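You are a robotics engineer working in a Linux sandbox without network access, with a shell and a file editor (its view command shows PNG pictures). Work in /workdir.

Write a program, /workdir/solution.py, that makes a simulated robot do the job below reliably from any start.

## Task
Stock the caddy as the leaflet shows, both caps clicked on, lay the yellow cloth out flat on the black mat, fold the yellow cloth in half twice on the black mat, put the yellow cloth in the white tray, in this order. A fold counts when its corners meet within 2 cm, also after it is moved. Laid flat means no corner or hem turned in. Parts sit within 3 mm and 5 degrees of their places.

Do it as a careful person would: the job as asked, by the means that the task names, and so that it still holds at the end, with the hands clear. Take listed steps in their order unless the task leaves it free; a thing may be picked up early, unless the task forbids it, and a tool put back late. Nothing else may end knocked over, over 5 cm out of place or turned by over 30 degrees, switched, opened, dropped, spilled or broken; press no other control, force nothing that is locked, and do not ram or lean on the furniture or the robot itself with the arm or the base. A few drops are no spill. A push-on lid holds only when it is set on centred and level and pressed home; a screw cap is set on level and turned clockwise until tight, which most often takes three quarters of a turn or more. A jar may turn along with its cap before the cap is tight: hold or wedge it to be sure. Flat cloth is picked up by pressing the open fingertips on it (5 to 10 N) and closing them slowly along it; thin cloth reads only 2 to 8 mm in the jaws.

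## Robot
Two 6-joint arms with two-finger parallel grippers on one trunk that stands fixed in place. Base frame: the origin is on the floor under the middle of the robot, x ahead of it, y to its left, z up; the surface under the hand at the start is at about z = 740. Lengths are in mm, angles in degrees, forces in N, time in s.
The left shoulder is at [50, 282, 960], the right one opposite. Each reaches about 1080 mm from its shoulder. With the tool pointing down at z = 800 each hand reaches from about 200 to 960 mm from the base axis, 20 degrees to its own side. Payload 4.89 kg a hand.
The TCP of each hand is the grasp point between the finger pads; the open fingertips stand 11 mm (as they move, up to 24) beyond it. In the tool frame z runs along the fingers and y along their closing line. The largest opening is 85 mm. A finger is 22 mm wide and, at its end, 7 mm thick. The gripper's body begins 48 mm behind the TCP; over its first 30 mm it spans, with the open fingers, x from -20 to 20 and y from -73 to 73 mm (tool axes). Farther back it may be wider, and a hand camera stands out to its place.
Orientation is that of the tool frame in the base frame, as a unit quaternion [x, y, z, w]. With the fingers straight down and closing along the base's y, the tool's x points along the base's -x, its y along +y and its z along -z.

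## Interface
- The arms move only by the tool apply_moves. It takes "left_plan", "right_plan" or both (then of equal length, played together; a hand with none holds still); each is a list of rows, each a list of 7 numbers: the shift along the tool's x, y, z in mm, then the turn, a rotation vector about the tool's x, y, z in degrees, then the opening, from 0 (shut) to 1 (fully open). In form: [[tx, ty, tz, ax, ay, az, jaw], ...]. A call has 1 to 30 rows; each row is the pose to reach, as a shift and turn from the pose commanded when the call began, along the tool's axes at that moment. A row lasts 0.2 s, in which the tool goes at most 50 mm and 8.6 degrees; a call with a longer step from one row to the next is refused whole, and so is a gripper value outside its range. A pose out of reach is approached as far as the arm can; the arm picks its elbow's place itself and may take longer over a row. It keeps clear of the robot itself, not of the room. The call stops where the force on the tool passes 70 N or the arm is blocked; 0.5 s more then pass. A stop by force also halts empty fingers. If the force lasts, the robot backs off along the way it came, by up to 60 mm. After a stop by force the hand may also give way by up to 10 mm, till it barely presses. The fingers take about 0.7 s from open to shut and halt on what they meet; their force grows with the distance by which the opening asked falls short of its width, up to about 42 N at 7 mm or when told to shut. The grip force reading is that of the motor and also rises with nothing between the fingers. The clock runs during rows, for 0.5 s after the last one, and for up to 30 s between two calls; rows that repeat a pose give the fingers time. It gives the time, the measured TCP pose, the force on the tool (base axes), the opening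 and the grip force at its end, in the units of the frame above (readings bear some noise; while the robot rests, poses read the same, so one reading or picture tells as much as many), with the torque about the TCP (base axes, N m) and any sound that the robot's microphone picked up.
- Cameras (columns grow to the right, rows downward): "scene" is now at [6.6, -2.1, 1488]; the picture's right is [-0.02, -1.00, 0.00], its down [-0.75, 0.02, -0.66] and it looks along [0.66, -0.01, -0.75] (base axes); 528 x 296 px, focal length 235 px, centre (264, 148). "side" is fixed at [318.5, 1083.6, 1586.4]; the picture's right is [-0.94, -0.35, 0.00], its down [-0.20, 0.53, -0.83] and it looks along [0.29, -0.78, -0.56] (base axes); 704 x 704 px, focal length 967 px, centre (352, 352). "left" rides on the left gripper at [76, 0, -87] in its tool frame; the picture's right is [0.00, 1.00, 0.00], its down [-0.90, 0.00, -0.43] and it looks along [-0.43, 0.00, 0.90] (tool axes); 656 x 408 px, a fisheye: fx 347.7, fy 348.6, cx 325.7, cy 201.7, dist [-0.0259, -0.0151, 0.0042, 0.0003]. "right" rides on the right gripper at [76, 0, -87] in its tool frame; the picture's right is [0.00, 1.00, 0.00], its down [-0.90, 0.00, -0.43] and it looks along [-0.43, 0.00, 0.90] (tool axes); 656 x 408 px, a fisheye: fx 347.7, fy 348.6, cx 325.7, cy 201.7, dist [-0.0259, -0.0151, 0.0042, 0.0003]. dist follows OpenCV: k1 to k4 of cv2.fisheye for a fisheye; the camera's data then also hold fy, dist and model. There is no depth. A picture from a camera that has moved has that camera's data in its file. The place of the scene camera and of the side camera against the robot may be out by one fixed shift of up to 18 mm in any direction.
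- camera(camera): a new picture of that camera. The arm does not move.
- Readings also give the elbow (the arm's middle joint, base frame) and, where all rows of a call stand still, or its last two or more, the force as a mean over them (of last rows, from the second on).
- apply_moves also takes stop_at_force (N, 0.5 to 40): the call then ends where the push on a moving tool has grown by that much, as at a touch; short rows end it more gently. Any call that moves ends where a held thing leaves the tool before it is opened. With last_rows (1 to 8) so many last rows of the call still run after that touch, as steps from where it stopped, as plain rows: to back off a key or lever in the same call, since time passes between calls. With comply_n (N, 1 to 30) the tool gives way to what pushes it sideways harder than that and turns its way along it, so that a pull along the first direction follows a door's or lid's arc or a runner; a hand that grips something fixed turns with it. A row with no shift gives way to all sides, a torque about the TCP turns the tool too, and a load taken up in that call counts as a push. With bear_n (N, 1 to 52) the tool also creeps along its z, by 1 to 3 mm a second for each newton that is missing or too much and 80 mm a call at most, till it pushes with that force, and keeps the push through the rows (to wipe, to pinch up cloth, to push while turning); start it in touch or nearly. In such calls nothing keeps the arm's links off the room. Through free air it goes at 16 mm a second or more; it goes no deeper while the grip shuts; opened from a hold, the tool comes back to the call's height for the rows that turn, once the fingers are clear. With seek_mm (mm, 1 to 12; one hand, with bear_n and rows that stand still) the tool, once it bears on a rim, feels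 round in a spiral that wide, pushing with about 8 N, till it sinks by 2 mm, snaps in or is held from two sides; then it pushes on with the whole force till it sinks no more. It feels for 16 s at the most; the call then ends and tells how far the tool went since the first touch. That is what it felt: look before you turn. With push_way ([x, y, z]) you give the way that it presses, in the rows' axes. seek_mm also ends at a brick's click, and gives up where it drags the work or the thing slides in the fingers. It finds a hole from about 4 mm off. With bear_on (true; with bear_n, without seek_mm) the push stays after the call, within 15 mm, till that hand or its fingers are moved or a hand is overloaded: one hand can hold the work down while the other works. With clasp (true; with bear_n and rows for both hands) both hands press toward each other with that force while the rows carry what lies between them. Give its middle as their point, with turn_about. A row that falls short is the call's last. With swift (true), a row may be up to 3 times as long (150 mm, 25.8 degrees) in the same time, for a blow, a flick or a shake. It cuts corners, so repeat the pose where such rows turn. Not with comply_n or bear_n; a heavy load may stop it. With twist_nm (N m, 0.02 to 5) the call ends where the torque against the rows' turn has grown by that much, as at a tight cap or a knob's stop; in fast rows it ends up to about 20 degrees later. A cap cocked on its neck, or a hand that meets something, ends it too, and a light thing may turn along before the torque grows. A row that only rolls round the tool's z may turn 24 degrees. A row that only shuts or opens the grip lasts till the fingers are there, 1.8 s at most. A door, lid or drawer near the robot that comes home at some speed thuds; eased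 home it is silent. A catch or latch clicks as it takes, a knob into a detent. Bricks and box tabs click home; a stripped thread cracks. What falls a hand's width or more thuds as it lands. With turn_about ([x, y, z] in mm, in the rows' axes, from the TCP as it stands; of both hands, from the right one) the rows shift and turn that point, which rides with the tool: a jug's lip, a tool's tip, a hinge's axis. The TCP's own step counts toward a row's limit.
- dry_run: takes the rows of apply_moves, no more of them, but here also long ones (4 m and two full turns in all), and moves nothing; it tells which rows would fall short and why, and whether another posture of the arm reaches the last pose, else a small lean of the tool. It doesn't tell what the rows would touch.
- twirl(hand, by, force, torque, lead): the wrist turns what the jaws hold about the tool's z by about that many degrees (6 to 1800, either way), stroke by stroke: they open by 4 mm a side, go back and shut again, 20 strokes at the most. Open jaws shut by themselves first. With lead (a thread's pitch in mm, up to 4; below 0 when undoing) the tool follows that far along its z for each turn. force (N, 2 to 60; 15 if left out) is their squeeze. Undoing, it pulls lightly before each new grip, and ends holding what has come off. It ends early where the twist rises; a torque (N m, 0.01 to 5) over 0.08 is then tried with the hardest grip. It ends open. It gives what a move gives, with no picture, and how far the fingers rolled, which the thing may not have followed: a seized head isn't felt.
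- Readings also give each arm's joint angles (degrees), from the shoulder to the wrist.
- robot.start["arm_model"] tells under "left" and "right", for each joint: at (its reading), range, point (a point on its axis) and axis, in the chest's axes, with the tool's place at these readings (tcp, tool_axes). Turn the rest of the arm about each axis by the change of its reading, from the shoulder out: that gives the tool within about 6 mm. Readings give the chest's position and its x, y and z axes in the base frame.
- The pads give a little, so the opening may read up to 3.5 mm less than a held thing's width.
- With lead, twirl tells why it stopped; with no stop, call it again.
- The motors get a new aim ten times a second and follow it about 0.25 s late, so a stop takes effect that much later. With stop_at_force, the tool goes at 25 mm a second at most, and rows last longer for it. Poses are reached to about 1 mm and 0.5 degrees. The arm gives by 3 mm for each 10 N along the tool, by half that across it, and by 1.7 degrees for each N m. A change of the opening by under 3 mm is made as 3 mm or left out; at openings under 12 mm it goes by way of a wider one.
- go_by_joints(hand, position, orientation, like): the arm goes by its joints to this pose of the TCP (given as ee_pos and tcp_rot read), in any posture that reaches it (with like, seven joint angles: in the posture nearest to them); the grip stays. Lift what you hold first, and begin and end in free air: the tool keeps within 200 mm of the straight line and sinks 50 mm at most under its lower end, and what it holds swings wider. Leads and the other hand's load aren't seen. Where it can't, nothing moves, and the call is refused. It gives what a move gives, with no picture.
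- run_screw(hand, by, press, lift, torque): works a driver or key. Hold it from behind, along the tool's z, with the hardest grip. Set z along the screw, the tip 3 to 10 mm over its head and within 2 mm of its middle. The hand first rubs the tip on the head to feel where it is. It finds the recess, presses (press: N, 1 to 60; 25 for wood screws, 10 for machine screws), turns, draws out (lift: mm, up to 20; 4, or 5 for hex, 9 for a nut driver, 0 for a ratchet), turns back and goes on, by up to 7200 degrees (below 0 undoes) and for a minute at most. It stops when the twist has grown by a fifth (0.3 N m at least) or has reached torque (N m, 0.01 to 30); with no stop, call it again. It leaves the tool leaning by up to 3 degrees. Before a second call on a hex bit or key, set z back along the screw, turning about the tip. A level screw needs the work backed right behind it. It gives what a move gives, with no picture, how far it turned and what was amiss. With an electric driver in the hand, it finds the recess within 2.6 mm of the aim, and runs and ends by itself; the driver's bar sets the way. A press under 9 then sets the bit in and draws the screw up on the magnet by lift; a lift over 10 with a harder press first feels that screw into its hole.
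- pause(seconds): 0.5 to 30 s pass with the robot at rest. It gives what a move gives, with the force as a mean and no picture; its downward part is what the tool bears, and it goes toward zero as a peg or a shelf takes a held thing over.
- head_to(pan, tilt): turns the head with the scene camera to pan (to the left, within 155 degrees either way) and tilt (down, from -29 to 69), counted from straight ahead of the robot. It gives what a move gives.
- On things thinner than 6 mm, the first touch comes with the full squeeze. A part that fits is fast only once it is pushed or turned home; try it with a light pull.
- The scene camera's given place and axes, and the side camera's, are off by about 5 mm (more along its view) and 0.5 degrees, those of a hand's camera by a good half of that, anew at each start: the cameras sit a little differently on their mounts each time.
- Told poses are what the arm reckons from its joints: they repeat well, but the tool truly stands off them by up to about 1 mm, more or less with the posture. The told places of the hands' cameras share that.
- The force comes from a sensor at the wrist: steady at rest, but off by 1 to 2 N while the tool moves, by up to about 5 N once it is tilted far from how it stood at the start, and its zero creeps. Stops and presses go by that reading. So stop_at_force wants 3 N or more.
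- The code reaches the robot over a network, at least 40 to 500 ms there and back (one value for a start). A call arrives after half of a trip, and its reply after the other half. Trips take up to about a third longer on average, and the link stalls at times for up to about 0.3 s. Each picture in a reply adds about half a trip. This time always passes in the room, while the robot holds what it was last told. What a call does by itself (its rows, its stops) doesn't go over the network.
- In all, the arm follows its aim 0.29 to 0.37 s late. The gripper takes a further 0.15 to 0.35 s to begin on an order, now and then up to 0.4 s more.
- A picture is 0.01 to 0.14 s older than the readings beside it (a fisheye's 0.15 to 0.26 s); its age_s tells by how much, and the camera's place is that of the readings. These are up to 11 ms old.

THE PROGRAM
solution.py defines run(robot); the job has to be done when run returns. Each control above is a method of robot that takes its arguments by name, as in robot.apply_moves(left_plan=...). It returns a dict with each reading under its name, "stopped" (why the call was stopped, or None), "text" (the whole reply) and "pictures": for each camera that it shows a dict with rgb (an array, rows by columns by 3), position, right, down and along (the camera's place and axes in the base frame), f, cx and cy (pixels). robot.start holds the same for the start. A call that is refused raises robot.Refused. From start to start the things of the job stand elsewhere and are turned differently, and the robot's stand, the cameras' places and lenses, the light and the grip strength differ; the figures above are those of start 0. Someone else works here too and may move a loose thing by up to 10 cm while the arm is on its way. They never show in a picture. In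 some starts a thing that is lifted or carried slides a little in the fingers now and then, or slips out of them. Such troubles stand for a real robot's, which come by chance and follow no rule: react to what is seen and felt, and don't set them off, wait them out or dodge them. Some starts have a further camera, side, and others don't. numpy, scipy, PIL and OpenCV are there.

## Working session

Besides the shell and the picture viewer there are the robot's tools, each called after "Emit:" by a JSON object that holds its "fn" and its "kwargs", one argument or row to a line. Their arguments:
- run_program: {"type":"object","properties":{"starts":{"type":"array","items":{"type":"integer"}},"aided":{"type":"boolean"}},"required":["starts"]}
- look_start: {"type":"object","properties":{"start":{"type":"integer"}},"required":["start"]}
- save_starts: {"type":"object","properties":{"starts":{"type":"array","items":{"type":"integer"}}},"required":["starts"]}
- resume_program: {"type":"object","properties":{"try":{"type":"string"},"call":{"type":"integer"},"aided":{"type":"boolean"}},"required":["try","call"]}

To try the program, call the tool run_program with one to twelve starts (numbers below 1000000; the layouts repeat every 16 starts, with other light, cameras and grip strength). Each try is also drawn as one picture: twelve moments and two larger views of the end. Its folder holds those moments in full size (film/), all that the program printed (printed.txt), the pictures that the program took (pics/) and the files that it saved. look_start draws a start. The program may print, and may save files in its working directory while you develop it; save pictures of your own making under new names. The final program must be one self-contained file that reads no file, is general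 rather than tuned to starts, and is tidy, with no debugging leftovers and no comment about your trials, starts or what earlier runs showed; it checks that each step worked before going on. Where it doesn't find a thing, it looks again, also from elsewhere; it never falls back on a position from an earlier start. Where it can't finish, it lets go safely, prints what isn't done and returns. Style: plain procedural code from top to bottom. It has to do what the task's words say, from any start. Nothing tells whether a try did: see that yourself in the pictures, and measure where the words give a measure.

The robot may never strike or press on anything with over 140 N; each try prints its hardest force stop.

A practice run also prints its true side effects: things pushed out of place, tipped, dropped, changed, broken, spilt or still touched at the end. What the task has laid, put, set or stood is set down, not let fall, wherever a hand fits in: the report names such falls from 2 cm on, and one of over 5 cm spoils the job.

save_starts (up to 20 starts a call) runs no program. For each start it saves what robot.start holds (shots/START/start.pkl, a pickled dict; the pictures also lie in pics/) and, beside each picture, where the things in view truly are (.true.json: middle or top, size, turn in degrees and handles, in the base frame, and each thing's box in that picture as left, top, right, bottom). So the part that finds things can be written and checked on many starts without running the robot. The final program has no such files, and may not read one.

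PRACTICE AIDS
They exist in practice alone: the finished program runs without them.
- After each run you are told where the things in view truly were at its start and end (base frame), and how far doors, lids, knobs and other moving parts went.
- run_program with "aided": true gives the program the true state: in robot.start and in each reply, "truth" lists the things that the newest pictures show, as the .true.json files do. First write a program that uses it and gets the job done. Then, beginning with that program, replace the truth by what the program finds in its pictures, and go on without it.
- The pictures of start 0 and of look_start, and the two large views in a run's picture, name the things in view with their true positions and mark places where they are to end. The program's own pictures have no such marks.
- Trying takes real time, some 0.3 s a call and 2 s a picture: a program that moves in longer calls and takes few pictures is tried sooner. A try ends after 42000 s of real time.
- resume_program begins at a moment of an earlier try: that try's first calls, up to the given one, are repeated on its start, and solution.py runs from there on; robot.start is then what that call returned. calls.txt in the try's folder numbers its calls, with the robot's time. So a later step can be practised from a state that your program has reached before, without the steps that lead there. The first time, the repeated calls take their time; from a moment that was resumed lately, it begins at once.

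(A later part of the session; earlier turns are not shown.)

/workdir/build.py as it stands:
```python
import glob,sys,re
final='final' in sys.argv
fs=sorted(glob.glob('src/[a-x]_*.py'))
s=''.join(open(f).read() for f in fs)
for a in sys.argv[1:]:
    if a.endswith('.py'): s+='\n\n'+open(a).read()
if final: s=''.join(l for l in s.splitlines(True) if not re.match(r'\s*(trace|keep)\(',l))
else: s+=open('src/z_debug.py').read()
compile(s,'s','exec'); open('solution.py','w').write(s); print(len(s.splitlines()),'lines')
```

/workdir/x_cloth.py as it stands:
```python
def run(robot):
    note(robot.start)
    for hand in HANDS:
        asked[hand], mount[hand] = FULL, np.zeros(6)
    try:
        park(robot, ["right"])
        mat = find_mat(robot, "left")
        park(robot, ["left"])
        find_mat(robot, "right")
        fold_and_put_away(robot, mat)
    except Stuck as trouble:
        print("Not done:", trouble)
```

```bash
cd /workdir && cat src/d_parts.py src/e_caddy.py dev.py mont.py && python3 build.py x_cloth.py
```

```text
# ---------------------------------------------------------------- finding the caddy and its parts

CADDY_HALF = (75.0, 28.0)
CADDY_TOP = 772.5
HOLE_DEPTH = 26.0
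HOLES = {"spray": (-47.0, 17.8), "brush": (2.0, 13.3), "tube": (47.0, 10.3)}  # place along the caddy, radius
PARTS_AREA = (280, -300), (1000, 680)

# profile: (height, radius) from the foot up; rings: the circles that show as edges; bands: (height, colours);
# grip: height of the TCP over the foot; width: what the jaws read there.
PARTS = {
    "spray": dict(profile=[(0, 16.2), (1, 17), (75, 17), (80, 13.5), (80.1, 10.5), (91.5, 10.5), (92, 6.7), (103, 6.7)],
                  rings=[(0.5, 16.8), (75, 17), (80, 13.5), (80.1, 10.5), (91.5, 10.5), (103, 6.7)],
                  bands=[(8, "blue"), (25, "blue"), (73, "blue"), (77, "blue"), (87, "white")], crown="white",
                  grip=70.0, width=34.0),
    "brush": dict(profile=[(0, 11.7), (1, 12.5), (51.5, 12.5), (52, 11), (64, 11), (85, 13.5), (93, 9.3)],
                  rings=[(0.5, 12.3), (52, 11), (64, 11), (85, 13.5), (93, 9.3)],
                  bands=[(10, "brown"), (35, "brown"), (74, "bristle"), (85, "bristle")], crown="bristle",
                  grip=58.0, width=25.0),
    "tube": dict(profile=[(0, 8.7), (1, 9.5), (64.8, 9.5), (66, 8.3), (66.1, 7), (72, 6.5)],
                 rings=[(0.5, 9.3), (66, 8.3)],
                 bands=[(8, "white"), (32, "white"), (58, "white")], crown="green",
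                 grip=60.0, width=19.0),
    "white cap": dict(profile=[(0, 13.5), (28, 13.5)], rings=[(0, 13.5), (27.8, 13.3)],
                      bands=[(7, "white"), (22, "white")], crown="white", grip=29.0, width=27.0),
    "red top": dict(profile=[(0, 12), (21, 12)], rings=[(0, 12), (20.8, 11.8)],
                    bands=[(5, "red"), (16, "red")], crown="red", grip=28.0, width=24.0),
}


def height_of(name):
    return PARTS[name]["profile"][-1][0]


def radius_of(name, z):
    return np.interp(z, *np.transpose(PARTS[name]["profile"]), left=0, right=0)


def fit_caddy(views, caddy, stocked, slack, **options):
    rims = [ring(np.array([x, 0, 0]), r) for name, (x, r) in HOLES.items() if name not in stocked]
    *caddy, met = fit_edges(views, lambda eye: joined(rims + frame_edges(*CADDY_HALF, 3, 24)), *caddy, slack, **options)
    return caddy, met


def caddy_pattern(xy):
    out = outside_box(xy, *CADDY_HALF)
    in_hole = np.any([length(xy - [x, 0]) < r for x, r in HOLES.values()], 0)
    return np.where((out < 0) & ~in_hole, 1, np.where(out < 5, -1, 0))


def part_edges(name, eye, above=-1.0):
    """The edges of a part that show from an eye, in the part's own frame."""
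    profile = PARTS[name]["profile"]
    curves = [ring(UP * z, r) for z, r in PARTS[name]["rings"]]
    for (z0, r0), (z1, r1) in zip(profile, profile[1:]):
        slope = (r1 - r0) / (z1 - z0)
        cosine = (r0 + slope * (eye[2] - z0)) / length(eye[:2])
        if z1 - z0 > 7 and abs(cosine) < 0.95:
            for side in (-1, 1):
                out = at(toward(heading(eye) + side * np.degrees(np.arccos(cosine))), 0)
                line = np.linspace(out * r0 + UP * z0, out * r1 + UP * z1, int((z1 - z0) / 3) + 3)[1:-1]
                curves.append((line, np.tile(unit(out * slope + UP), (len(line), 1))))
    points, tangents = joined(curves)
    rays = points[:, None] + np.arange(1.0, 110, 1.5)[:, None] * unit(eye - points)[:, None]
    hidden = (length(rays[..., :2]) < radius_of(name, rays[..., 2]) - 0.15).any(1) | (points[:, 2] < above)
    return points[~hidden], tangents[~hidden]


def likeness(views, name, feet, axis, above=-1.0):
    """How well the part would explain the views with its foot at each of these places: about 0.5 to 1 where it is."""
    part, top = PARTS[name], height_of(name)
    total, weight = 0.0, 0.0
    for view in views:
        sight = unit(view["position"] - (feet + axis * top / 2))
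        side = unit(np.cross(axis, sight))
        front = np.cross(side, axis)
        for z, colour in part["bands"]:
            if z > above:
                middle, r = feet + axis * z, radius_of(name, z)
                inner = np.stack([middle + r * (s * side + np.sqrt(1 - s * s) * front) for s in (-0.75, 0, 0.75)])
                outer = np.stack([middle + s * (r + 4) * side for s in (-1, 1)])
                seen = shown(view, inner).mean(0)
                total += colour_at(view, colour, inner).mean(0) - 0.8 * seen * colour_at(view, colour, outer).mean(0)
                weight += seen
        r = radius_of(name, top)
        middle, beyond = feet + axis * (top - 2), np.cross(sight, side)
        inner = np.stack([middle + 0.7 * r * d for d in (side, -side, front, -front)])
        outer = middle + beyond * (7 + r * np.abs(sight @ axis))[:, None]
        seen = shown(view, inner).mean(0)
        total += 2 * (colour_at(view, part["crown"], inner).mean(0) - 0.6 * seen * colour_at(view, part["crown"], outer))
        weight += 2 * seen
    return total / np.maximum(weight, 0.45 * len(views) * (len(part["bands"]) + 2))


def fit_part(views, name, foot, axis, slack, above=-1.0):
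    """Refine a part's foot and axis on its edges. slack: across and along it (mm), and its lean (degrees)."""
    across, along, lean = slack
    axes = swing(UP, axis + [1e-6, 0, 0])
    steps = [np.arange(-int(2 * s), int(2 * s) + 1) for s in (across, across, along)]
    feet = foot + np.stack(np.meshgrid(*steps), -1).reshape(-1, 3) @ axes.T
    support = 0.0
    for view in views:
        points, tangents = part_edges(name, (view["position"] - foot) @ axes, above)
        support += edge_support(view, feet[:, None] + points @ axes.T, tangents @ axes.T)
    foot, axes, met = fit_edges(views, lambda eye: part_edges(name, eye, above), feet[np.argmax(support)], axes,
                                [across, across, along, lean, lean, 0.01], (3, 2, 1.5))
    return foot, axes[:, 2], met


def is_hollow(views, name, foot):
    """Whether a standing cap has its open end up: its inside is unevenly lit, while its top is even."""
    disc = np.vstack([ring(foot + UP * height_of(name), share * radius_of(name, 1), 12)[0] for share in (0.3, 0.5, 0.7)])
    levels = [np.percentile(sample(view["smooth"], project(view, disc)).sum(1), (10, 90)) for view in views]
    trace("hollow", name, levels)
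    return np.mean([low / high for low, high in levels]) < 0.72


def top_places(views, name, spots, z):
    """Those spots at height z that have the colour of the part's top, with table or mat around them."""
    points = at(spots.reshape(-1, 2), z)
    rim = ring(0, radius_of(name, height_of(name)) - 1, 4)[0]
    shares = [sum(colour_at(view, PARTS[name]["crown"], points + off) for view in views) for off in (0, *rim)]
    points = points[np.maximum(shares[0], np.mean(shares[1:], 0) / 2) > 0.6 * min(len(views), 3) / 3]
    around = at(points[:, None, :2] + 30 * toward(np.arange(0, 360, 45)), TABLE)
    ground = sum(colour_at(view, colour, around).sum(1) for view in views for colour in ("wood", "black"))
    return points[ground > 0.3 * sum(shown(view, around).sum(1) for view in views)]


def search_part(views, name, spots, lying=False):
    """The best (score, foot, axis) for a part that stands, or lies, on the table with its top over one of the spots."""
    top, guesses = height_of(name), []
    tops = top_places(views, name, spots, TABLE + (PARTS[name]["width"] / 2 if lying else top - 3))
    for axis in at(toward(np.arange(0, 360, 10)), 0) if lying else [UP]:
        feet = tops - axis * (top - 3)
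        scores = likeness(views, name, feet, axis)
        for _ in range(4):
            if len(feet):
                guesses.append((scores.max(), feet[scores.argmax()], axis))
                apart = length(feet - feet[scores.argmax()]) > 15
                feet, scores = feet[apart], scores[apart]
    best = 0.0, None, None
    for score, foot, axis in sorted(guesses, key=lambda guess: -guess[0])[:8 if lying else 4]:
        foot, axis, met = fit_part(views, name, foot, axis, (2, 2, 4) if lying else (3, 0.1, 0.01))
        if (score + met) / 2 > best[0]:
            best = (score + met) / 2, foot, axis
    return best


def search_fallen(views, name, spots):
    standing, lying = search_part(views, name, spots), search_part(views, name, spots, lying=True)
    return lying if lying[0] > standing[0] + 0.1 else standing

# ---------------------------------------------------------------- stocking the caddy

CARRY = 866.0  # the height at which a carried part's foot, or a fingertip, clears all the others
HOSTS = {"white cap": ("spray", 80.5, 103.0), "red top": ("tube", 56.5, 72.0)}  # what it goes on, its seat and top
FLAT_SLACK = [5, 5, 0.01, 0.01, 0.01, 3]
FREE_SPOT = (-60, -40)  # where on the mat a fallen part is stood up again
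RIGHTING_YAW = -130.0  # and the way its top is laid for that


def seat_of(caddy, name):
    """Where the foot of a part belongs."""
    place, axes = caddy
    host, z, _ = HOSTS.get(name, (name, 0, 0))
    return place + axes @ [HOLES[host][0], 0, z - HOLE_DEPTH]


def survey(robot, mat, again=False):
    """Views of the table left of the mat; again takes them from other places and of the mat too."""
    spots = [(-130, 410, 90, 25), (10, 230, 90, 6), (140, 410, 90, 25)]
    if again:
        spots = [(80, 330, 0, 8), (-130, 330, 0, 22), (-130, 0, 0, 18), (20, 20, 0, 10)]
    rise(robot, ["left"], 900)
    return [look_from(robot, "left", at(on_mat(mat, x, y), 1110), yaw, pitch) for x, y, yaw, pitch in spots]


def work_yaw(caddy):
    """The yaw for work at the caddy: the fingers across it and the camera at its emptier end."""
    middle = middle_yaw("left", caddy[0])
    return middle + np.clip(wrap(heading(-caddy[1][:, 0]) - middle), -165, 165)


def find_caddy(robot, mat, views, stocked, before=None):
    """The caddy's top middle and axes. If the views don't show it, more are taken and added to them."""
    yaws = np.arange(0, 360, 5) if before is None else heading(before[1][:, 0]) + np.arange(-85, 90, 5)
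    for again in (False, True, None):
        if views:
            middle, yaw, score = match_plan(views, "teal", CADDY_TOP, *PARTS_AREA, caddy_pattern, 90, yaws, 2.5)
            if score > 0.25:
                caddy, met = fit_caddy(views, (at(middle, CADDY_TOP), turn(UP * yaw)), stocked, [5, 5, 0.02, 0.5, 0.3, 3])
                trace("caddy", score, caddy[0], heading(caddy[1][:, 0]), met)
                if met > 0.35:
                    return before if before and length(caddy[0] - before[0]) < 3 else caddy
        if again is not None:
            views += survey(robot, mat, again or len(views) > 1)
    raise Stuck("the caddy was not found")


def calibrate_on_caddy(robot, caddy, views):
    views = look_both_ways(robot, "left", caddy[0], 965) + views[-1:]
    exact, met = fit_caddy(views, caddy, [], [5, 5, 0.02, 1, 0.6, 3], calibrate=True)
    trace("calibrated", exact[0], heading(exact[1][:, 0]), rotvec(swing(UP, exact[1][:, 2])), met, mount["left"])
    return exact


def obstacles(mat, caddy, stocked, loose):
    """What the hand has to keep off, as upright cylinders (x, y, radius, top)."""
    place, axes = caddy
    things = [(*(place + axes @ [x, y, 0])[:2], 12, CADDY_TOP + 3) for x in range(-65, 66, 13) for y in (-18, 18)]
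    things += [(*on_mat(mat, MAT_HALF[0] + 50 + 0.5 * z, y), 10, TABLE + z + 20) for y in range(0, 320, 20) for z in (0, 50, 100, 200)]
    for name, (foot, axis) in {**loose, **{name: (seat_of(caddy, name), UP) for name in stocked}}.items():
        for z in np.linspace(0, height_of(name), 9):
            x, y, level = foot + axis * z
            things.append((x, y, radius_of(name, z), level + 12 * (z < height_of(name) or axis[2] < 0.5)))
    return np.array(things)


def clearance(place, axes, opening, things):
    """The least room beside the hand as it comes down to this pose."""
    half, end = opening / 2, tip(opening)
    boxes = [(0, 11, half + 8, end), (0, 14, half + 17, end - 22), (0, 18, half + 32, end - 40), (0, 21, 70, -48),
             (0, 50, 70, -78), (76, 32, 35, -62)]  # middle and half size in x, half size in y, lowest z
    room = 40.0
    for middle, half_x, half_y, z in boxes:
        corner = place + axes @ [middle, 0, z]
        near = things[things[:, 3] > corner[2] - abs(axes[2, 0]) * half_x - 4]
        local = np.abs((near[:, :2] - corner[:2]) @ unit(axes[:2, :2].T).T)
        room = np.min(length(np.maximum(local - [half_x, half_y], 0)) - near[:, 2], initial=room)
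    return room


def grasp_yaw(place, opening, things, liked, every=5):
    """The yaw, out of those a whole number of steps from the liked one, that leaves the hand enough room."""
    middle = middle_yaw("left", place)
    yaws = middle + np.clip(wrap(liked + np.arange(0, 360, every) - middle), -165, 165)
    return max(yaws, key=lambda yaw: min(clearance(place, down(yaw), opening, things), 20) - abs(yaw - yaws[0]) / 60)


def come_down(robot, place, free_to):
    """Go down to a place, feeling for anything in the way below the height free_to. True if it got there."""
    if pose("left")[0][2] > free_to + 10:
        go(robot, "left", at(place, free_to), ease=2)
    return go(robot, "left", place, step=5, settle=1, stop_at_force=4)


def holds(name):
    return abs(now["left_width"] - PARTS[name]["width"]) < 4 and asked["left"] == 0


def let_go(robot):
    if asked["left"] == 0:
        jaws(robot, ["left"], min(now["left_width"] + 16, FULL))
    rise(robot, ["left"], CARRY + 24, step=25)


def set_down(robot, place, axes):
    """Put the held part down with the tool in this pose."""
    rise(robot, ["left"], place[2] + CARRY - TABLE, ease=2)
    if go(robot, "left", at(place, pose("left")[0][2]), axes, ease=2):
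        come_down(robot, place - UP, place[2] + 25)
    let_go(robot)


def pick_part(robot, name, foot, things, liked_yaw):
    """Take a standing part. Gives its foot and axis in the tool's frame, or None with the hand empty and raised."""
    part, floor = PARTS[name], foot[2]
    opening = part["width"] + 18
    axes = down(grasp_yaw(foot + UP * part["grip"], opening, things, liked_yaw))
    go(robot, "left", at(foot, CARRY + 20), axes, opening, settle=1)
    score, foot, _ = search_part([look(robot, "left")], name, plan_grid(foot[:2] - 12, foot[:2] + 12, 2))
    trace("hover", name, score, foot, foot is not None and clearance(foot + UP * part["grip"], axes, opening, things))
    if score > 0.5 and come_down(robot, at(foot, floor + part["grip"]), CARRY):
        view = look(robot, "left")
        there = likeness([view], name, at(foot, floor)[None], UP)[0]
        foot, _, met = fit_part([view], name, at(foot, floor), UP, (1.5, 0.02, 0.3))
        trace("between", name, there, foot, met, pose("left")[0])
        if there > 0.3 and met > 0.3:
            if length((foot - pose("left")[0])[:2]) > 1:
                go(robot, "left", at(foot, pose("left")[0][2]))
            jaws(robot, ["left"], 0)
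            place, axes = pose("left")
            if holds(name) and rise(robot, ["left"], CARRY + part["grip"], ease=2) and holds(name):
                return (foot - place) @ axes * [1, 0, 1], UP @ axes
    let_go(robot)
    return None


def right_part(robot, mat, name, foot, axis, things):
    """One step toward standing a fallen part up: onto the free mat, or there a quarter turn with the hand leaning."""
    part, spot, way = PARTS[name], on_mat(mat, *FREE_SPOT), RIGHTING_YAW
    opening, lying = part["width"] + 18, abs(axis[2]) < 0.5
    middle = foot + axis * height_of(name) / 2
    yaw = heading(axis) if lying else way
    if length(middle[:2] - spot) > 110 or abs(wrap(yaw - way)) > 25:
        z = tip(part["width"]) + 3 if lying else part["grip"]
        place = at(middle, floor_at(mat, middle) + z)
        grasp = grasp_yaw(place, opening, things, yaw, 180 if lying else 5)
        take, put = (place, down(grasp)), (at(spot, MAT + z), down(grasp + way - yaw))
    elif lying:
        take = at(foot + axis * part["grip"], MAT + 25), down(yaw, 55)
        put = at(spot, MAT + part["grip"]), down(way, -35)
    else:
        take = at(middle[:2] - (25 - part["width"] / 2) * toward(way), MAT + part["grip"]), down(way, -35)
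        put = at(spot, MAT + 25), down(way + 180, 55)
    if go(robot, "left", at(take[0], CARRY + 30), take[1], opening) and come_down(robot, take[0], CARRY):
        jaws(robot, ["left"], 0)
        if holds(name):
            set_down(robot, *put)
    let_go(robot)


def find_held(view, name, held):
    """Where the part sits in the fingers now (its foot and axis in the tool's frame), and whether it has slid."""
    place, axes = pose("left")
    best = first = fit_part([view], name, place + axes @ held[0], axes @ held[1], (0.6, 0.03, 1.0))
    if first[2] < 0.45:
        swung = [axes @ turn([0, lean, 0]) for lean in (0, -8, 8, -16, 16)]
        fits = [fit_part([view], name, place + a @ held[0], a @ held[1], (2, 5, 4)) for a in swung]
        best = max([first] + fits, key=lambda fit: fit[2] + 0.15 * (fit is first))
    trace("held", name, (best[0] - place) @ axes, best[1] @ axes, first[2], best[2])
    return ((best[0] - place) @ axes, best[1] @ axes), best is not first


def pose_for(held, foot, axis, yaw):
    """The pose of the tool that brings a held part's foot to a place and its axis into a direction."""
    axes = swing(down(yaw) @ held[1], axis) @ down(yaw)
    return foot - axes @ held[0], axes


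def sight_seat(view, caddy, stocked, name):
    """The caddy and the part's seat as this close view shows them, or None if the caddy isn't there."""
    caddy, met = fit_caddy([view], caddy, stocked, FLAT_SLACK, reaches=(4, 2.5, 1.5))
    seat = seat_of(caddy, name)
    trace("sight caddy", name, seat, met)
    if name in HOSTS:
        host, z, _ = HOSTS[name]
        foot, axis, met = fit_part([view], host, seat_of(caddy, host), caddy[1][:, 2], (1, 0.1, 0.1), HOLE_DEPTH + 1)
        seat = foot + axis * z
        trace("sight host", name, seat, met)
    return (caddy, seat) if met > 0.3 else None


def gap_to(seat, axis, held):
    place, axes = pose("left")
    return (place + axes @ held[0] - seat) @ axis


def clicked():
    return any(sound in str(now.get("heard", "")) for sound in ("snap", "click"))


def push_home(robot, name, seat, axis, held):
    """Push a part that has entered its seat the rest of the way, a little at a time."""
    for _ in range(10):
        if clicked() if name in HOSTS else gap_to(seat, axis, held) < 1.5:
            return True
        if gap_to(seat, axis, held) < -5 or now["left_force"][2] > (35 if name in HOSTS else 12):
            break
        shift(robot, "left", -2.5 * axis, settle=1)
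        trace("pushed", gap_to(seat, axis, held), now.get("heard"))
    if name in HOSTS:
        return clicked() or press_cap(robot, seat + axis * height_of(name), axis)
    return gap_to(seat, axis, held) < 8


def press_cap(robot, top, axis):
    """Let go of a cap that has been set on and press it home with the shut fingertips."""
    let_go(robot)
    axes = swing(-pose("left")[1][:, 2], axis) @ pose("left")[1]
    go(robot, "left", top + axis * (CARRY + 34 - top[2]), axes)
    jaws(robot, ["left"], 0)
    go(robot, "left", top + axis * (tip(0) - 3), step=5, stop_at_force=4)
    play(robot, {"left": [(*pose("left"), 0)] * 12}, bear_n=52)
    trace("pressed", gap_to(top, axis, [UP * tip(0)]), now.get("heard"))
    home = clicked()
    shift(robot, "left", 30 * axis, step=10)
    return home


def put_in(robot, mat, caddy, stocked, name, gripped):
    """Bring the held part to its seat and push it home. Gives the caddy and whether the part is in."""
    mouth = HOSTS[name][2] - HOSTS[name][1] if name in HOSTS else HOLE_DEPTH
    nudges = [at(toward(137.5 * k) * 0.45 * np.sqrt(max(k - 1, 0)), 0) for k in range(14)]
    seat, near, held = seat_of(caddy, name), False, gripped
    for _ in range(len(nudges) + 6):
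        axis, yaw = caddy[1][:, 2], work_yaw(caddy)
        if near:
            go(robot, "left", *pose_for(held, seat + axis * (mouth + 5), axis, yaw), step=5, settle=2, stop_at_force=6)
        else:
            go(robot, "left", *pose_for(held, seat + axis * (CARRY - seat[2]), axis, yaw), ease=2, settle=2)
        if not holds(name) or not nudges:
            break
        view = look(robot, "left")
        held, slid = find_held(view, name, gripped)
        if slid:
            gripped = held
        sighted = sight_seat(view, caddy, stocked, name)
        if not sighted:
            rise(robot, ["left"], CARRY + held[0][2])
            caddy = find_caddy(robot, mat, [], stocked, caddy)
            seat, near = seat_of(caddy, name), False
            continue
        caddy, seat = sighted
        if slid or not near:
            near = True
            continue
        place, axes = pose_for(held, seat + nudges.pop(0), axis, yaw)
        depths = np.r_[mouth + np.array([4, 4, 3, 2, 1, 0, -1, -2]), np.arange(mouth - 4, -5, -2.0)]
        play(robot, {"left": [(place + axis * d, axes, 0) for d in depths]}, stop_at_force=5)
        gap = gap_to(seat, axis, held)
        trace("set", name, gap, now.get("heard"), pose("left")[0] + pose("left")[1] @ held[0] - seat - axis * gap)
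        if holds(name) and gap < (6 if name in HOSTS else mouth - 10) and push_home(robot, name, seat, axis, held):
            return caddy, True
        if not holds(name):
            break
        if name not in HOSTS and 1.5 < abs(gap - mouth) < 10:
            # The foot stands on the caddy's top, which tells how far it really is from the fingers.
            gripped = held = held[0] + unit(held[0] - CAMERA) * (gap - mouth), held[1]
        shift(robot, "left", axis * max(mouth + 5 - gap_to(seat, axis, held), 3), step=10)
    return caddy, False


def find_parts(views, mat, caddy, names, search):
    """The foot and axis of those of the named parts that the views show loose on the table."""
    spots = plan_grid(*PARTS_AREA, 2.0).reshape(-1, 2)
    x, y = in_mat(mat, spots).T
    spots = spots[(x > -MAT_HALF[0] - 20) & (y > -MAT_HALF[1]) & ((x < MAT_HALF[0] + 20) | (y > MAT_HALF[1]))]
    spots = spots[outside_box((spots - caddy[0][:2]) @ caddy[1][:2, :2], *CADDY_HALF) > 3]
    loose = {}
    for name in names:
        score, foot, axis = search(views, name, spots)
        trace("part", name, score, foot, axis)
        if score > 0.5:
            loose[name] = foot, axis
            for z in np.arange(0, height_of(name), 10):
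                spots = spots[length(spots - (foot + axis * z)[:2]) > PARTS[name]["width"] / 2 + 6]
    return loose


def inspect_part(robot, name, foot, axis):
    """Look closely at a part that may have fallen. Gives its foot and axis."""
    middle = (foot + axis * height_of(name) / 2)[:2]
    views = look_both_ways(robot, "left", middle, 975)
    score, *found = search_fallen(views, name, plan_grid(middle - 70, middle + 70, 2))
    trace("inspected", name, score, *found)
    if score > 0.45:
        foot, axis = found
    if name in HOSTS and axis[2] > 0.5 and is_hollow(views, name, foot):
        return foot + UP * height_of(name), -UP
    if name in HOSTS and axis[2] < 0.5 and axis[:2] @ toward(RIGHTING_YAW) < 0:
        return foot + axis * height_of(name), -axis
    return foot, axis


def shows_seated(views, caddy, stocked, name):
    capped = any(HOSTS[cap][0] == name for cap in stocked if cap in HOSTS)
    score = likeness(views, name, seat_of(caddy, name)[None], caddy[1][:, 2], -1 if name in HOSTS else HOLE_DEPTH + 4)[0]
    trace("seated", name, score)
    return capped or score > 0.2


def stock_caddy(robot, mat):
    """Put the parts in, in the leaflet's order. Gives the caddy."""
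    stocked, caddy, failures = [], None, 0
    while failures < 12:
        views = survey(robot, mat)
        if caddy is None:
            caddy = calibrate_on_caddy(robot, find_caddy(robot, mat, views, stocked), views)
        else:
            caddy = find_caddy(robot, mat, views, stocked, caddy)
        unseen = [name for name in PARTS if name not in stocked or not shows_seated(views, caddy, stocked, name)]
        loose = find_parts(views, mat, caddy, unseen, search_part)
        doubtful = failures or len(loose) < len(unseen)
        if doubtful:
            views += survey(robot, mat, again=True)
            loose = find_parts(views, mat, caddy, unseen, search_fallen)
        stocked = [name for name in stocked if name not in loose]
        if len(stocked) == len(PARTS):
            return caddy
        name = next(name for name in PARTS if name not in stocked)
        failures += 1
        if name not in loose:
            failures += 3
            continue
        foot, axis = inspect_part(robot, name, *loose.pop(name)) if doubtful else loose.pop(name)
        things = obstacles(mat, caddy, stocked, loose)
        if axis[2] < 0.5:
            right_part(robot, mat, name, foot, axis, things)
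            continue
        held = pick_part(robot, name, at(foot, floor_at(mat, foot)), things, work_yaw(caddy))
        if held:
            caddy, seated = put_in(robot, mat, caddy, stocked, name, held)
            if seated:
                stocked, failures = stocked + [name], 0
            elif holds(name):
                set_down(robot, *pose_for(held, at(on_mat(mat, *FREE_SPOT), MAT), UP, 0))
            let_go(robot)
    raise Stuck("the %s could not be put in its place" % name)
import glob,pickle,sys
src=''.join(open(f).read() for f in sorted(glob.glob('/workdir/src/[a-x]_*.py')))
exec(compile(src,'sol','exec'))
np.set_printoptions(precision=2,suppress=True,linewidth=200)
from mont import mont
if 'pose' not in globals():
    def pose(h,r): return np.array(r[h+'_ee_pos'],float),Rotation.from_quat(r[h+'_tcp_rot']).as_matrix()
for h in HANDS: mount[h]=np.zeros(6)
def load(f,hand='left'):
    p,t,r=pickle.load(open(f,'rb'))[:3]; v=make_view(p,hand,r); v['T']={x['name']:x for x in t or []}; return v
def draw(v,P,s=2,box=None,col=(255,0,0)):
    im=cv2.resize((v['rgb']*(.6+.4*v['clear'][...,None])).astype(np.uint8),None,fx=s,fy=s,interpolation=cv2.INTER_CUBIC)
    U=project(v,P)*s+(s-1)/2
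    for u in U: cv2.circle(im,tuple(np.round(u).astype(int)),1,col,-1)
    if box:
        c=np.clip(np.round((U.min(0)+U.max(0))/2).astype(int),box,np.array(im.shape[1::-1])-box); im=im[c[1]-box[1]:c[1]+box[1],c[0]-box[0]:c[0]+box[0]]
    return im
def trace(*a): print(*a)
def keep(*a): pass
def view(d,n):
    f=glob.glob('/workdir/runs/%s/%03d_*.pkl'%(d,n))[0]; hand=f[:-4].split('_')[-1]
    p,t,r,m,ne=pickle.load(open(f,'rb')); mount.update(m); neutral.update(ne); note(r)
    num=lambda g:int(g.split('/')[-1].split('_')[0])
    k=sorted(glob.glob('/workdir/runs/%s/[0-9]*_%s.pkl'%(d,hand)),key=num).index(f)
    ps=[g for g in sorted(glob.glob('/workdir/runs/%s/pics/*_%s.png'%(d,hand)),key=num) if num(g)>0]
    p['rgb']=cv2.imread(ps[k])[...,::-1].copy()
    v=make_view(p,hand,r); v['T']={x['name']:x for x in t or []}; return v
import sys
from PIL import Image, ImageDraw
def mont(files, out, cols=2, scale=1.0, labels=None):
    ims=[Image.open(f).convert('RGB') if isinstance(f,str) else Image.fromarray(f) for f in files]
    ims=[i.resize((int(i.width*scale),int(i.height*scale)),Image.LANCZOS) for i in ims]
    w=max(i.width for i in ims); h=max(i.height for i in ims)
    W=Image.new('RGB',(w*cols,h*((len(ims)+cols-1)//cols)))
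    for k,i in enumerate(ims):
        l=labels[k] if labels else (files[k].replace('runs/','').replace('/pics','') if isinstance(files[k],str) else str(k))
        ImageDraw.Draw(i).text((3,3),l,fill=(255,0,255))
        W.paste(i,((k%cols)*w,(k//cols)*h))
    W.save(out)
if __name__=='__main__':
    mont(sys.argv[4:],sys.argv[1],int(sys.argv[2]),float(sys.argv[3]))
1496 lines
```

Emit:
{"fn": "run_program", "kwargs": {
  "starts": [128,129,130,131,132,133,134,135],
  "aided": true
}}

```text
start 128: the program ran to its end; ended at 626 s after 290 calls; force stops 0; side effects: polish cloth is still touched; picture: runs/022_start128/film.png
truly, at the start (base frame, mm): cleaning caddy middle [786.0, 333.0, 756.0], turned 168.0 degrees; screen spray middle [548.0, 345.0, 792.0], turned -125.0 degrees; dusting brush middle [615.0, 269.0, 787.0], turned -102.0 degrees; swab tube middle [493.0, 355.0, 773.0], turned 165.0 degrees; spray cap middle [620.0, 320.0, 754.0], turned 44.0 degrees; swab tube top middle [571.0, 399.0, 750.0], turned -161.0 degrees; yellow cloth middle [924.0, -416.0, 759.0], its own corners [[915.0, -433.0, 741.0], [1016.0, -378.0, 741.0], [949.0, -463.0, 773.0], [812.0, -466.0, 741.0]], 23% lying open; black mat top [683.0, -21.0, 742.0], turned -91.0 degrees; white tray top [604.0, -384.0, 744.0], turned -91.0 degrees; white tray middle [604.0, -384.0, 752.0], turned -91.0 degrees; battery packet middle [549.0, -563.0, 748.0], turned 2.0 degrees; bit packet middle [669.0, -566.0, 748.0], turned -5.0 degrees; leaflet middle [1033.0, 67.0, 873.0], turned -91.0 degrees; pick tin middle [764.0, -568.0, 748.0], turned -91.0 degrees
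truly, at the end (base frame, mm): cleaning caddy middle [786.0, 333.0, 756.0], turned 168.0 degrees; screen spray middle [548.0, 345.0, 792.0], turned -125.0 degrees; dusting brush middle [615.0, 269.0, 787.0], turned -102.0 degrees; swab tube middle [493.0, 355.0, 773.0], turned 165.0 degrees; spray cap middle [620.0, 320.0, 754.0], turned 44.0 degrees; swab tube top middle [571.0, 399.0, 750.0], turned -161.0 degrees; yellow cloth middle [583.0, -24.0, 753.0], its own corners [[732.0, 14.0, 747.0], [689.0, 19.0, 765.0], [495.0, -59.0, 743.0], [552.0, -76.0, 770.0]], 34% lying open; black mat top [683.0, -21.0, 742.0], turned -91.0 degrees; white tray top [604.0, -384.0, 744.0], turned -91.0 degrees; leaflet middle [1033.0, 67.0, 873.0], turned -91.0 degrees; white tray middle [604.0, -384.0, 752.0], turned -91.0 degrees
truly, parts that move: teal kit box right front ear turns from 90 (shut) to 0 (open) degrees: -0 at the start, -0 to -0 on the way, -0 at the end; teal kit box inner wall turns from 90 (shut) to 0 (open) degrees: -0 at the start, -0 to -0 on the way, -0 at the end; teal kit box wall top turns from 90 (shut) to 0 (open) degrees: -0 at the start, -0 to -0 on the way, -0 at the end; teal kit box left front ear turns from 90 (shut) to 0 (open) degrees: -0 at the start, -0 to -0 on the way, -0 at the end
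Not done: time

start 129: the program ran to its end; ended at 699 s after 282 calls; force stops 0; side effects: polish cloth is still touched; picture: runs/022_start129/film.png
truly, at the start (base frame, mm): cleaning caddy middle [785.0, 301.0, 756.0], turned 97.0 degrees; screen spray middle [609.0, 378.0, 792.0], turned -163.0 degrees; dusting brush middle [498.0, 273.0, 787.0], turned -13.0 degrees; swab tube middle [697.0, 299.0, 773.0], turned -139.0 degrees; spray cap middle [516.0, 366.0, 754.0], turned -176.0 degrees; swab tube top middle [608.0, 277.0, 750.0], turned -98.0 degrees; yellow cloth middle [972.0, -387.0, 757.0], its own corners [[955.0, -403.0, 741.0], [1066.0, -358.0, 741.0], [1033.0, -310.0, 741.0], [826.0, -426.0, 741.0]], 32% lying open; black mat top [704.0, -37.0, 742.0], turned -88.0 degrees; white tray top [649.0, -404.0, 744.0], turned -88.0 degrees; white tray middle [649.0, -404.0, 752.0], turned -88.0 degrees
truly, at the end (base frame, mm): cleaning caddy middle [785.0, 301.0, 756.0], turned 97.0 degrees; screen spray middle [609.0, 378.0, 792.0], turned -163.0 degrees; dusting brush middle [498.0, 273.0, 787.0], turned -13.0 degrees; swab tube middle [697.0, 299.0, 773.0], turned -139.0 degrees; spray cap middle [516.0, 366.0, 754.0], turned -176.0 degrees; swab tube top middle [608.0, 277.0, 750.0], turned -98.0 degrees; yellow cloth middle [876.0, -64.0, 1018.0], its own corners [[848.0, -92.0, 837.0], [921.0, -58.0, 917.0], [878.0, -55.0, 1169.0], [894.0, -75.0, 1025.0]], 10% lying open; black mat top [704.0, -37.0, 742.0], turned -88.0 degrees; white tray top [649.0, -404.0, 744.0], turned -88.0 degrees; leaflet middle [1055.0, 53.0, 873.0], turned -90.0 degrees
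truly, parts that move: teal kit box right front ear turns from 90 (shut) to 0 (open) degrees: -0 at the start, -0 to -0 on the way, -0 at the end; teal kit box left front ear turns from 90 (shut) to 0 (open) degrees: -0 at the start, -0 to -0 on the way, -0 at the end; teal kit box inner wall turns from 90 (shut) to 0 (open) degrees: -0 at the start, -0 to -0 on the way, -0 at the end; teal kit box wall top turns from 90 (shut) to 0 (open) degrees: -0 at the start, -0 to -0 on the way, -0 at the end
Not done: time

start 130: the program ran to its end; ended at 736 s after 376 calls; force stops 0; side effects: polish cloth is still touched; picture: runs/022_start130/film.png
truly, at the start (base frame, mm): cleaning caddy middle [677.0, 258.0, 758.0], turned 86.0 degrees; screen spray middle [513.0, 321.0, 792.0], turned 173.0 degrees; dusting brush middle [488.0, 430.0, 787.0], turned -172.0 degrees; swab tube middle [534.0, 393.0, 773.0], turned 75.0 degrees; spray cap middle [438.0, 427.0, 754.0], turned 144.0 degrees; swab tube top middle [859.0, 337.0, 750.0], turned -33.0 degrees; yellow cloth middle [823.0, -295.0, 760.0], its own corners [[805.0, -305.0, 741.0], [910.0, -273.0, 742.0], [814.0, -351.0, 761.0], [718.0, -346.0, 741.0]], 20% lying open; black mat top [618.0, -2.0, 742.0], turned -94.0 degrees; white tray top [523.0, -361.0, 744.0], turned -94.0 degrees; white tray middle [523.0, -361.0, 752.0], turned -94.0 degrees; pick tin middle [676.0, -552.0, 748.0], turned -94.0 degrees; bit packet middle [581.0, -545.0, 748.0], turned -8.0 degrees
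truly, at the end (base frame, mm): cleaning caddy middle [677.0, 258.0, 758.0], turned 86.0 degrees; screen spray middle [513.0, 321.0, 792.0], turned 173.0 degrees; dusting brush middle [488.0, 430.0, 787.0], turned -172.0 degrees; swab tube middle [534.0, 393.0, 773.0], turned 75.0 degrees; spray cap middle [438.0, 427.0, 754.0], turned 144.0 degrees; swab tube top middle [859.0, 337.0, 750.0], turned -33.0 degrees; yellow cloth middle [532.0, -34.0, 757.0], its own corners [[385.0, -16.0, 753.0], [614.0, 2.0, 777.0], [678.0, 20.0, 755.0], [599.0, -124.0, 743.0]], 34% lying open; black mat top [618.0, -2.0, 742.0], turned -94.0 degrees; white tray top [523.0, -361.0, 744.0], turned -94.0 degrees; leaflet middle [969.0, 24.0, 873.0], turned -94.0 degrees; white tray middle [523.0, -361.0, 752.0], turned -94.0 degrees
truly, parts that move: teal kit box inner wall turns from 90 (shut) to 0 (open) degrees: -0 at the start, -0 to -0 on the way, -0 at the end; teal kit box right front ear turns from 90 (shut) to 0 (open) degrees: -0 at the start, -0 to -0 on the way, -0 at the end; teal kit box wall top turns from 90 (shut) to 0 (open) degrees: -0 at the start, -0 to -0 on the way, -0 at the end; teal kit box left front ear turns from 90 (shut) to 0 (open) degrees: -0 at the start, -0 to -0 on the way, -0 at the end; teal kit box front wall turns from 90 (shut) to 0 (open) degrees: -0 at the start, -0 to -0 on the way, -0 at the end
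Not done: time

start 131: the program ran to its end; ended at 685 s after 314 calls; force stops 0; side effects: polish cloth is still touched; picture: runs/022_start131/film.png
truly, at the start (base frame, mm): cleaning caddy middle [652.0, 300.0, 757.0], turned -166.0 degrees; screen spray middle [610.0, 388.0, 792.0], turned 44.0 degrees; dusting brush middle [839.0, 375.0, 787.0], turned -45.0 degrees; swab tube middle [518.0, 348.0, 773.0], turned -36.0 degrees; spray cap middle [454.0, 295.0, 754.0], turned -43.0 degrees; swab tube top middle [647.0, 449.0, 750.0], turned 175.0 degrees; yellow cloth middle [899.0, -352.0, 759.0], its own corners [[884.0, -367.0, 741.0], [1001.0, -331.0, 742.0], [897.0, -388.0, 775.0], [792.0, -400.0, 741.0]], 21% lying open; black mat top [683.0, 35.0, 742.0], turned -83.0 degrees; white tray top [658.0, -336.0, 744.0], turned -83.0 degrees; white tray middle [658.0, -336.0, 752.0], turned -83.0 degrees; battery packet middle [630.0, -520.0, 748.0], turned 10.0 degrees; bit packet middle [749.0, -506.0, 748.0], turned 3.0 degrees; pick tin middle [843.0, -494.0, 748.0], turned -83.0 degrees
truly, at the end (base frame, mm): cleaning caddy middle [652.0, 300.0, 757.0], turned -166.0 degrees; screen spray middle [610.0, 388.0, 792.0], turned 44.0 degrees; dusting brush middle [839.0, 375.0, 787.0], turned -45.0 degrees; swab tube middle [518.0, 348.0, 773.0], turned -36.0 degrees; spray cap middle [454.0, 295.0, 754.0], turned -43.0 degrees; swab tube top middle [647.0, 449.0, 750.0], turned 175.0 degrees; yellow cloth middle [616.0, -29.0, 751.0], its own corners [[469.0, -10.0, 757.0], [691.0, 19.0, 753.0], [797.0, -47.0, 757.0], [647.0, 58.0, 748.0]], 44% lying open; black mat top [683.0, 35.0, 742.0], turned -83.0 degrees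; white tray top [658.0, -336.0, 744.0], turned -83.0 degrees; leaflet middle [1022.0, 154.0, 873.0], turned -81.0 degrees; white tray middle [658.0, -336.0, 752.0], turned -83.0 degrees
truly, parts that move: teal kit box right front ear turns from 90 (shut) to 0 (open) degrees: -0 at the start, -0 to -0 on the way, -0 at the end; teal kit box inner wall turns from 90 (shut) to 0 (open) degrees: -0 at the start, -0 to -0 on the way, -0 at the end; teal kit box left front ear turns from 90 (shut) to 0 (open) degrees: -0 at the start, -0 to -0 on the way, -0 at the end; teal kit box wall top turns from 90 (shut) to 0 (open) degrees: -0 at the start, -0 to -0 on the way, -0 at the end
Not done: time

start 132: the program ran to its end; ended at 677 s after 309 calls; force stops 0; side effects: polish cloth is still touched; picture: runs/022_start132/film.png
truly, at the start (base frame, mm): cleaning caddy middle [605.0, 376.0, 756.0], turned -113.0 degrees; screen spray middle [434.0, 412.0, 792.0], turned 98.0 degrees; dusting brush middle [440.0, 339.0, 787.0], turned 55.0 degrees; swab tube middle [496.0, 359.0, 773.0], turned -36.0 degrees; spray cap middle [350.0, 437.0, 754.0], turned -151.0 degrees; swab tube top middle [504.0, 408.0, 750.0], turned -60.0 degrees; yellow cloth middle [838.0, -318.0, 760.0], its own corners [[835.0, -335.0, 741.0], [942.0, -280.0, 742.0], [858.0, -372.0, 768.0], [723.0, -353.0, 741.0]], 22% lying open; black mat top [584.0, 41.0, 742.0], turned -86.0 degrees; white tray top [540.0, -329.0, 744.0], turned -86.0 degrees; white tray middle [540.0, -329.0, 752.0], turned -86.0 degrees; pick tin middle [717.0, -496.0, 748.0], turned -86.0 degrees; bit packet middle [622.0, -503.0, 748.0], turned 0.0 degrees; battery packet middle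 [503.0, -512.0, 748.0], turned 7.0 degrees; leaflet middle [937.0, 81.0, 873.0], turned -85.0 degrees; teal kit box inner wall middle [606.0, -628.0, 741.0], turned to -0.0 degrees (shut 90.0, open 0.0)
truly, at the end (base frame, mm): cleaning caddy middle [605.0, 376.0, 756.0], turned -113.0 degrees; screen spray middle [434.0, 412.0, 792.0], turned 98.0 degrees; dusting brush middle [440.0, 339.0, 787.0], turned 55.0 degrees; swab tube middle [496.0, 359.0, 773.0], turned -36.0 degrees; spray cap middle [350.0, 437.0, 754.0], turned -151.0 degrees; swab tube top middle [504.0, 408.0, 750.0], turned -60.0 degrees; yellow cloth middle [534.0, -16.0, 752.0], its own corners [[724.0, -15.0, 746.0], [567.0, -68.0, 743.0], [365.0, -16.0, 760.0], [607.0, 49.0, 749.0]], 41% lying open; black mat top [584.0, 41.0, 742.0], turned -86.0 degrees; white tray top [540.0, -329.0, 744.0], turned -86.0 degrees; battery packet middle [503.0, -512.0, 748.0], turned 7.0 degrees; white tray middle [540.0, -329.0, 752.0], turned -86.0 degrees; bit packet middle [622.0, -503.0, 748.0], turned 0.0 degrees; teal kit box inner wall middle [606.0, -628.0, 741.0], turned to -0.0 degrees (shut 90.0, open 0.0); teal kit box right front ear middle [483.0, -696.0, 741.0], turned to -0.0 degrees (shut 90.0, open 0.0); teal kit box wall top middle [608.0, -657.0, 741.0], turned to -0.0 degrees (shut 90.0, open 0.0); pick tin middle [717.0, -496.0, 748.0], turned -86.0 degrees
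truly, parts that move: teal kit box inner wall turns from 90 (shut) to 0 (open) degrees: -0 at the start, -0 to -0 on the way, -0 at the end; teal kit box right front ear turns from 90 (shut) to 0 (open) degrees: -0 at the start, -0 to -0 on the way, -0 at the end; teal kit box wall top turns from 90 (shut) to 0 (open) degrees: -0 at the start, -0 to -0 on the way, -0 at the end; teal kit box left front ear turns from 90 (shut) to 0 (open) degrees: -0 at the start, -0 to -0 on the way, -0 at the end
Not done: time

start 133: the program ran to its end; ended at 649 s after 319 calls; force stops 0; side effects: none; picture: runs/022_start133/film.png
truly, at the start (base frame, mm): cleaning caddy middle [638.0, 447.0, 756.0], turned -91.0 degrees; screen spray middle [776.0, 437.0, 792.0], turned -93.0 degrees; dusting brush middle [450.0, 435.0, 787.0], turned 81.0 degrees; swab tube middle [708.0, 440.0, 773.0], turned 35.0 degrees; spray cap middle [514.0, 379.0, 754.0], turned -151.0 degrees; swab tube top middle [737.0, 530.0, 750.0], turned 170.0 degrees; yellow cloth middle [933.0, -240.0, 761.0], its own corners [[910.0, -261.0, 741.0], [1008.0, -211.0, 742.0], [933.0, -291.0, 778.0], [852.0, -307.0, 741.0]], 20% lying open; black mat top [654.0, 117.0, 742.0], turned -87.0 degrees; white tray top [606.0, -252.0, 744.0], turned -87.0 degrees; white tray middle [606.0, -252.0, 752.0], turned -87.0 degrees; battery packet middle [567.0, -434.0, 748.0], turned 6.0 degrees
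truly, at the end (base frame, mm): cleaning caddy middle [638.0, 447.0, 756.0], turned -91.0 degrees; screen spray middle [776.0, 437.0, 792.0], turned -93.0 degrees; dusting brush middle [450.0, 435.0, 787.0], turned 81.0 degrees; swab tube middle [708.0, 440.0, 773.0], turned 35.0 degrees; spray cap middle [514.0, 379.0, 754.0], turned -151.0 degrees; swab tube top middle [737.0, 530.0, 750.0], turned 170.0 degrees; yellow cloth middle [617.0, -254.0, 761.0], its own corners [[545.0, -348.0, 757.0], [626.0, -361.0, 774.0], [563.0, -157.0, 757.0], [592.0, -282.0, 745.0]], 26% lying open; black mat top [654.0, 117.0, 742.0], turned -87.0 degrees; white tray top [607.0, -264.0, 744.0], turned -86.0 degrees; white tray middle [607.0, -264.0, 752.0], turned -86.0 degrees; battery packet middle [567.0, -434.0, 748.0], turned 6.0 degrees; bit packet middle [687.0, -427.0, 748.0], turned -1.0 degrees; pick tin middle [782.0, -421.0, 748.0], turned -87.0 degrees; teal kit box inner wall middle [670.0, -552.0, 741.0], turned to -0.0 degrees (shut 90.0, open 0.0); teal kit box wall top middle [671.0, -581.0, 741.0], turned to -0.0 degrees (shut 90.0, open 0.0); teal kit box front wall middle [673.0, -610.0, 741.0], turned to -0.0 degrees (shut 90.0, open 0.0)
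truly, parts that move: teal kit box right front ear turns from 90 (shut) to 0 (open) degrees: -0 at the start, -0 to -0 on the way, -0 at the end; teal kit box inner wall turns from 90 (shut) to 0 (open) degrees: -0 at the start, -0 to -0 on the way, -0 at the end; teal kit box wall top turns from 90 (shut) to 0 (open) degrees: -0 at the start, -0 to -0 on the way, -0 at the end; teal kit box front wall turns from 90 (shut) to 0 (open) degrees: -0 at the start, -0 to -0 on the way, -0 at the end; teal kit box left front ear turns from 90 (shut) to 0 (open) degrees: -0 at the start, -0 to -0 on the way, -0 at the end

start 134: the program ran to its end; ended at 656 s after 302 calls; force stops 1, the hardest at 306 N; side effects: polish cloth is still touched; picture: runs/022_start134/film.png
truly, at the start (base frame, mm): cleaning caddy middle [575.0, 273.0, 758.0], turned 92.0 degrees; screen spray middle [444.0, 349.0, 792.0], turned -5.0 degrees; dusting brush middle [384.0, 336.0, 787.0], turned -24.0 degrees; swab tube middle [483.0, 403.0, 773.0], turned 154.0 degrees; spray cap middle [559.0, 406.0, 754.0], turned 136.0 degrees; swab tube top middle [789.0, 355.0, 750.0], turned 104.0 degrees; yellow cloth middle [755.0, -411.0, 769.0], its own corners [[744.0, -405.0, 741.0], [828.0, -366.0, 744.0], [693.0, -391.0, 748.0], [647.0, -396.0, 742.0]], 20% lying open; black mat top [558.0, -3.0, 742.0], turned -97.0 degrees; white tray top [445.0, -357.0, 744.0], turned -97.0 degrees; white tray middle [445.0, -357.0, 752.0], turned -97.0 degrees; bit packet middle [493.0, -544.0, 748.0], turned -11.0 degrees; pick tin middle [587.0, -555.0, 748.0], turned -97.0 degrees; battery packet middle [374.0, -529.0, 748.0], turned -4.0 degrees
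truly, at the end (base frame, mm): cleaning caddy middle [575.0, 273.0, 758.0], turned 92.0 degrees; screen spray middle [444.0, 349.0, 792.0], turned -5.0 degrees; dusting brush middle [384.0, 336.0, 787.0], turned -24.0 degrees; swab tube middle [483.0, 403.0, 773.0], turned 154.0 degrees; spray cap middle [559.0, 406.0, 754.0], turned 136.0 degrees; swab tube top middle [789.0, 355.0, 750.0], turned 104.0 degrees; yellow cloth middle [427.0, 1.0, 752.0], its own corners [[340.0, -2.0, 763.0], [352.0, 43.0, 759.0], [529.0, 77.0, 750.0], [569.0, -16.0, 746.0]], 36% lying open; black mat top [558.0, -3.0, 742.0], turned -97.0 degrees; white tray top [445.0, -357.0, 744.0], turned -97.0 degrees; white tray middle [445.0, -357.0, 752.0], turned -97.0 degrees; leaflet middle [912.0, -9.0, 873.0], turned -99.0 degrees
truly, parts that move: teal kit box inner wall turns from 90 (shut) to 0 (open) degrees: -0 at the start, -0 to -0 on the way, -0 at the end; teal kit box wall top turns from 90 (shut) to 0 (open) degrees: -0 at the start, -0 to -0 on the way, -0 at the end; teal kit box front wall turns from 90 (shut) to 0 (open) degrees: -0 at the start, -0 to -0 on the way, -0 at the end; teal kit box left front ear turns from 90 (shut) to 0 (open) degrees: -0 at the start, -0 to -0 on the way, -0 at the end
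Not done: time

start 135: the program ran to its end; ended at 656 s after 291 calls; force stops 0; side effects: polish cloth is still touched; picture: runs/022_start135/film.png
truly, at the start (base frame, mm): cleaning caddy middle [762.0, 356.0, 756.0], turned -176.0 degrees; screen spray middle [602.0, 297.0, 792.0], turned -162.0 degrees; dusting brush middle [596.0, 376.0, 787.0], turned -50.0 degrees; swab tube middle [529.0, 302.0, 773.0], turned -17.0 degrees; spray cap middle [476.0, 247.0, 754.0], turned -140.0 degrees; swab tube top middle [539.0, 361.0, 750.0], turned 76.0 degrees; yellow cloth middle [883.0, -337.0, 763.0], its own corners [[873.0, -345.0, 741.0], [982.0, -318.0, 742.0], [879.0, -392.0, 774.0], [778.0, -367.0, 741.0]], 23% lying open; black mat top [697.0, -37.0, 742.0], turned -90.0 degrees; white tray top [626.0, -402.0, 744.0], turned -90.0 degrees; white tray middle [626.0, -402.0, 752.0], turned -90.0 degrees; battery packet middle [576.0, -582.0, 748.0], turned 3.0 degrees; bit packet middle [696.0, -582.0, 748.0], turned -4.0 degrees
truly, at the end (base frame, mm): cleaning caddy middle [762.0, 356.0, 756.0], turned -176.0 degrees; screen spray middle [602.0, 297.0, 792.0], turned -162.0 degrees; dusting brush middle [596.0, 376.0, 787.0], turned -50.0 degrees; swab tube middle [529.0, 302.0, 773.0], turned -17.0 degrees; spray cap middle [476.0, 247.0, 754.0], turned -140.0 degrees; swab tube top middle [539.0, 361.0, 750.0], turned 76.0 degrees; yellow cloth middle [575.0, -74.0, 763.0], its own corners [[685.0, -32.0, 765.0], [683.0, -130.0, 767.0], [537.0, -74.0, 777.0], [570.0, -55.0, 767.0]], 28% lying open; black mat top [697.0, -37.0, 742.0], turned -90.0 degrees; white tray top [626.0, -402.0, 744.0], turned -90.0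 degrees; white tray middle [626.0, -402.0, 752.0], turned -90.0 degrees
truly, parts that move: teal kit box right front ear turns from 90 (shut) to 0 (open) degrees: -0 at the start, -0 to -0 on the way, -0 at the end; teal kit box inner wall turns from 90 (shut) to 0 (open) degrees: -0 at the start, -0 to -0 on the way, -0 at the end; teal kit box left front ear turns from 90 (shut) to 0 (open) degrees: -0 at the start, -0 to -0 on the way, -0 at the end; teal kit box wall top turns from 90 (shut) to 0 (open) degrees: -0 at the start, -0 to -0 on the way, -0 at the end
Not done: time
```

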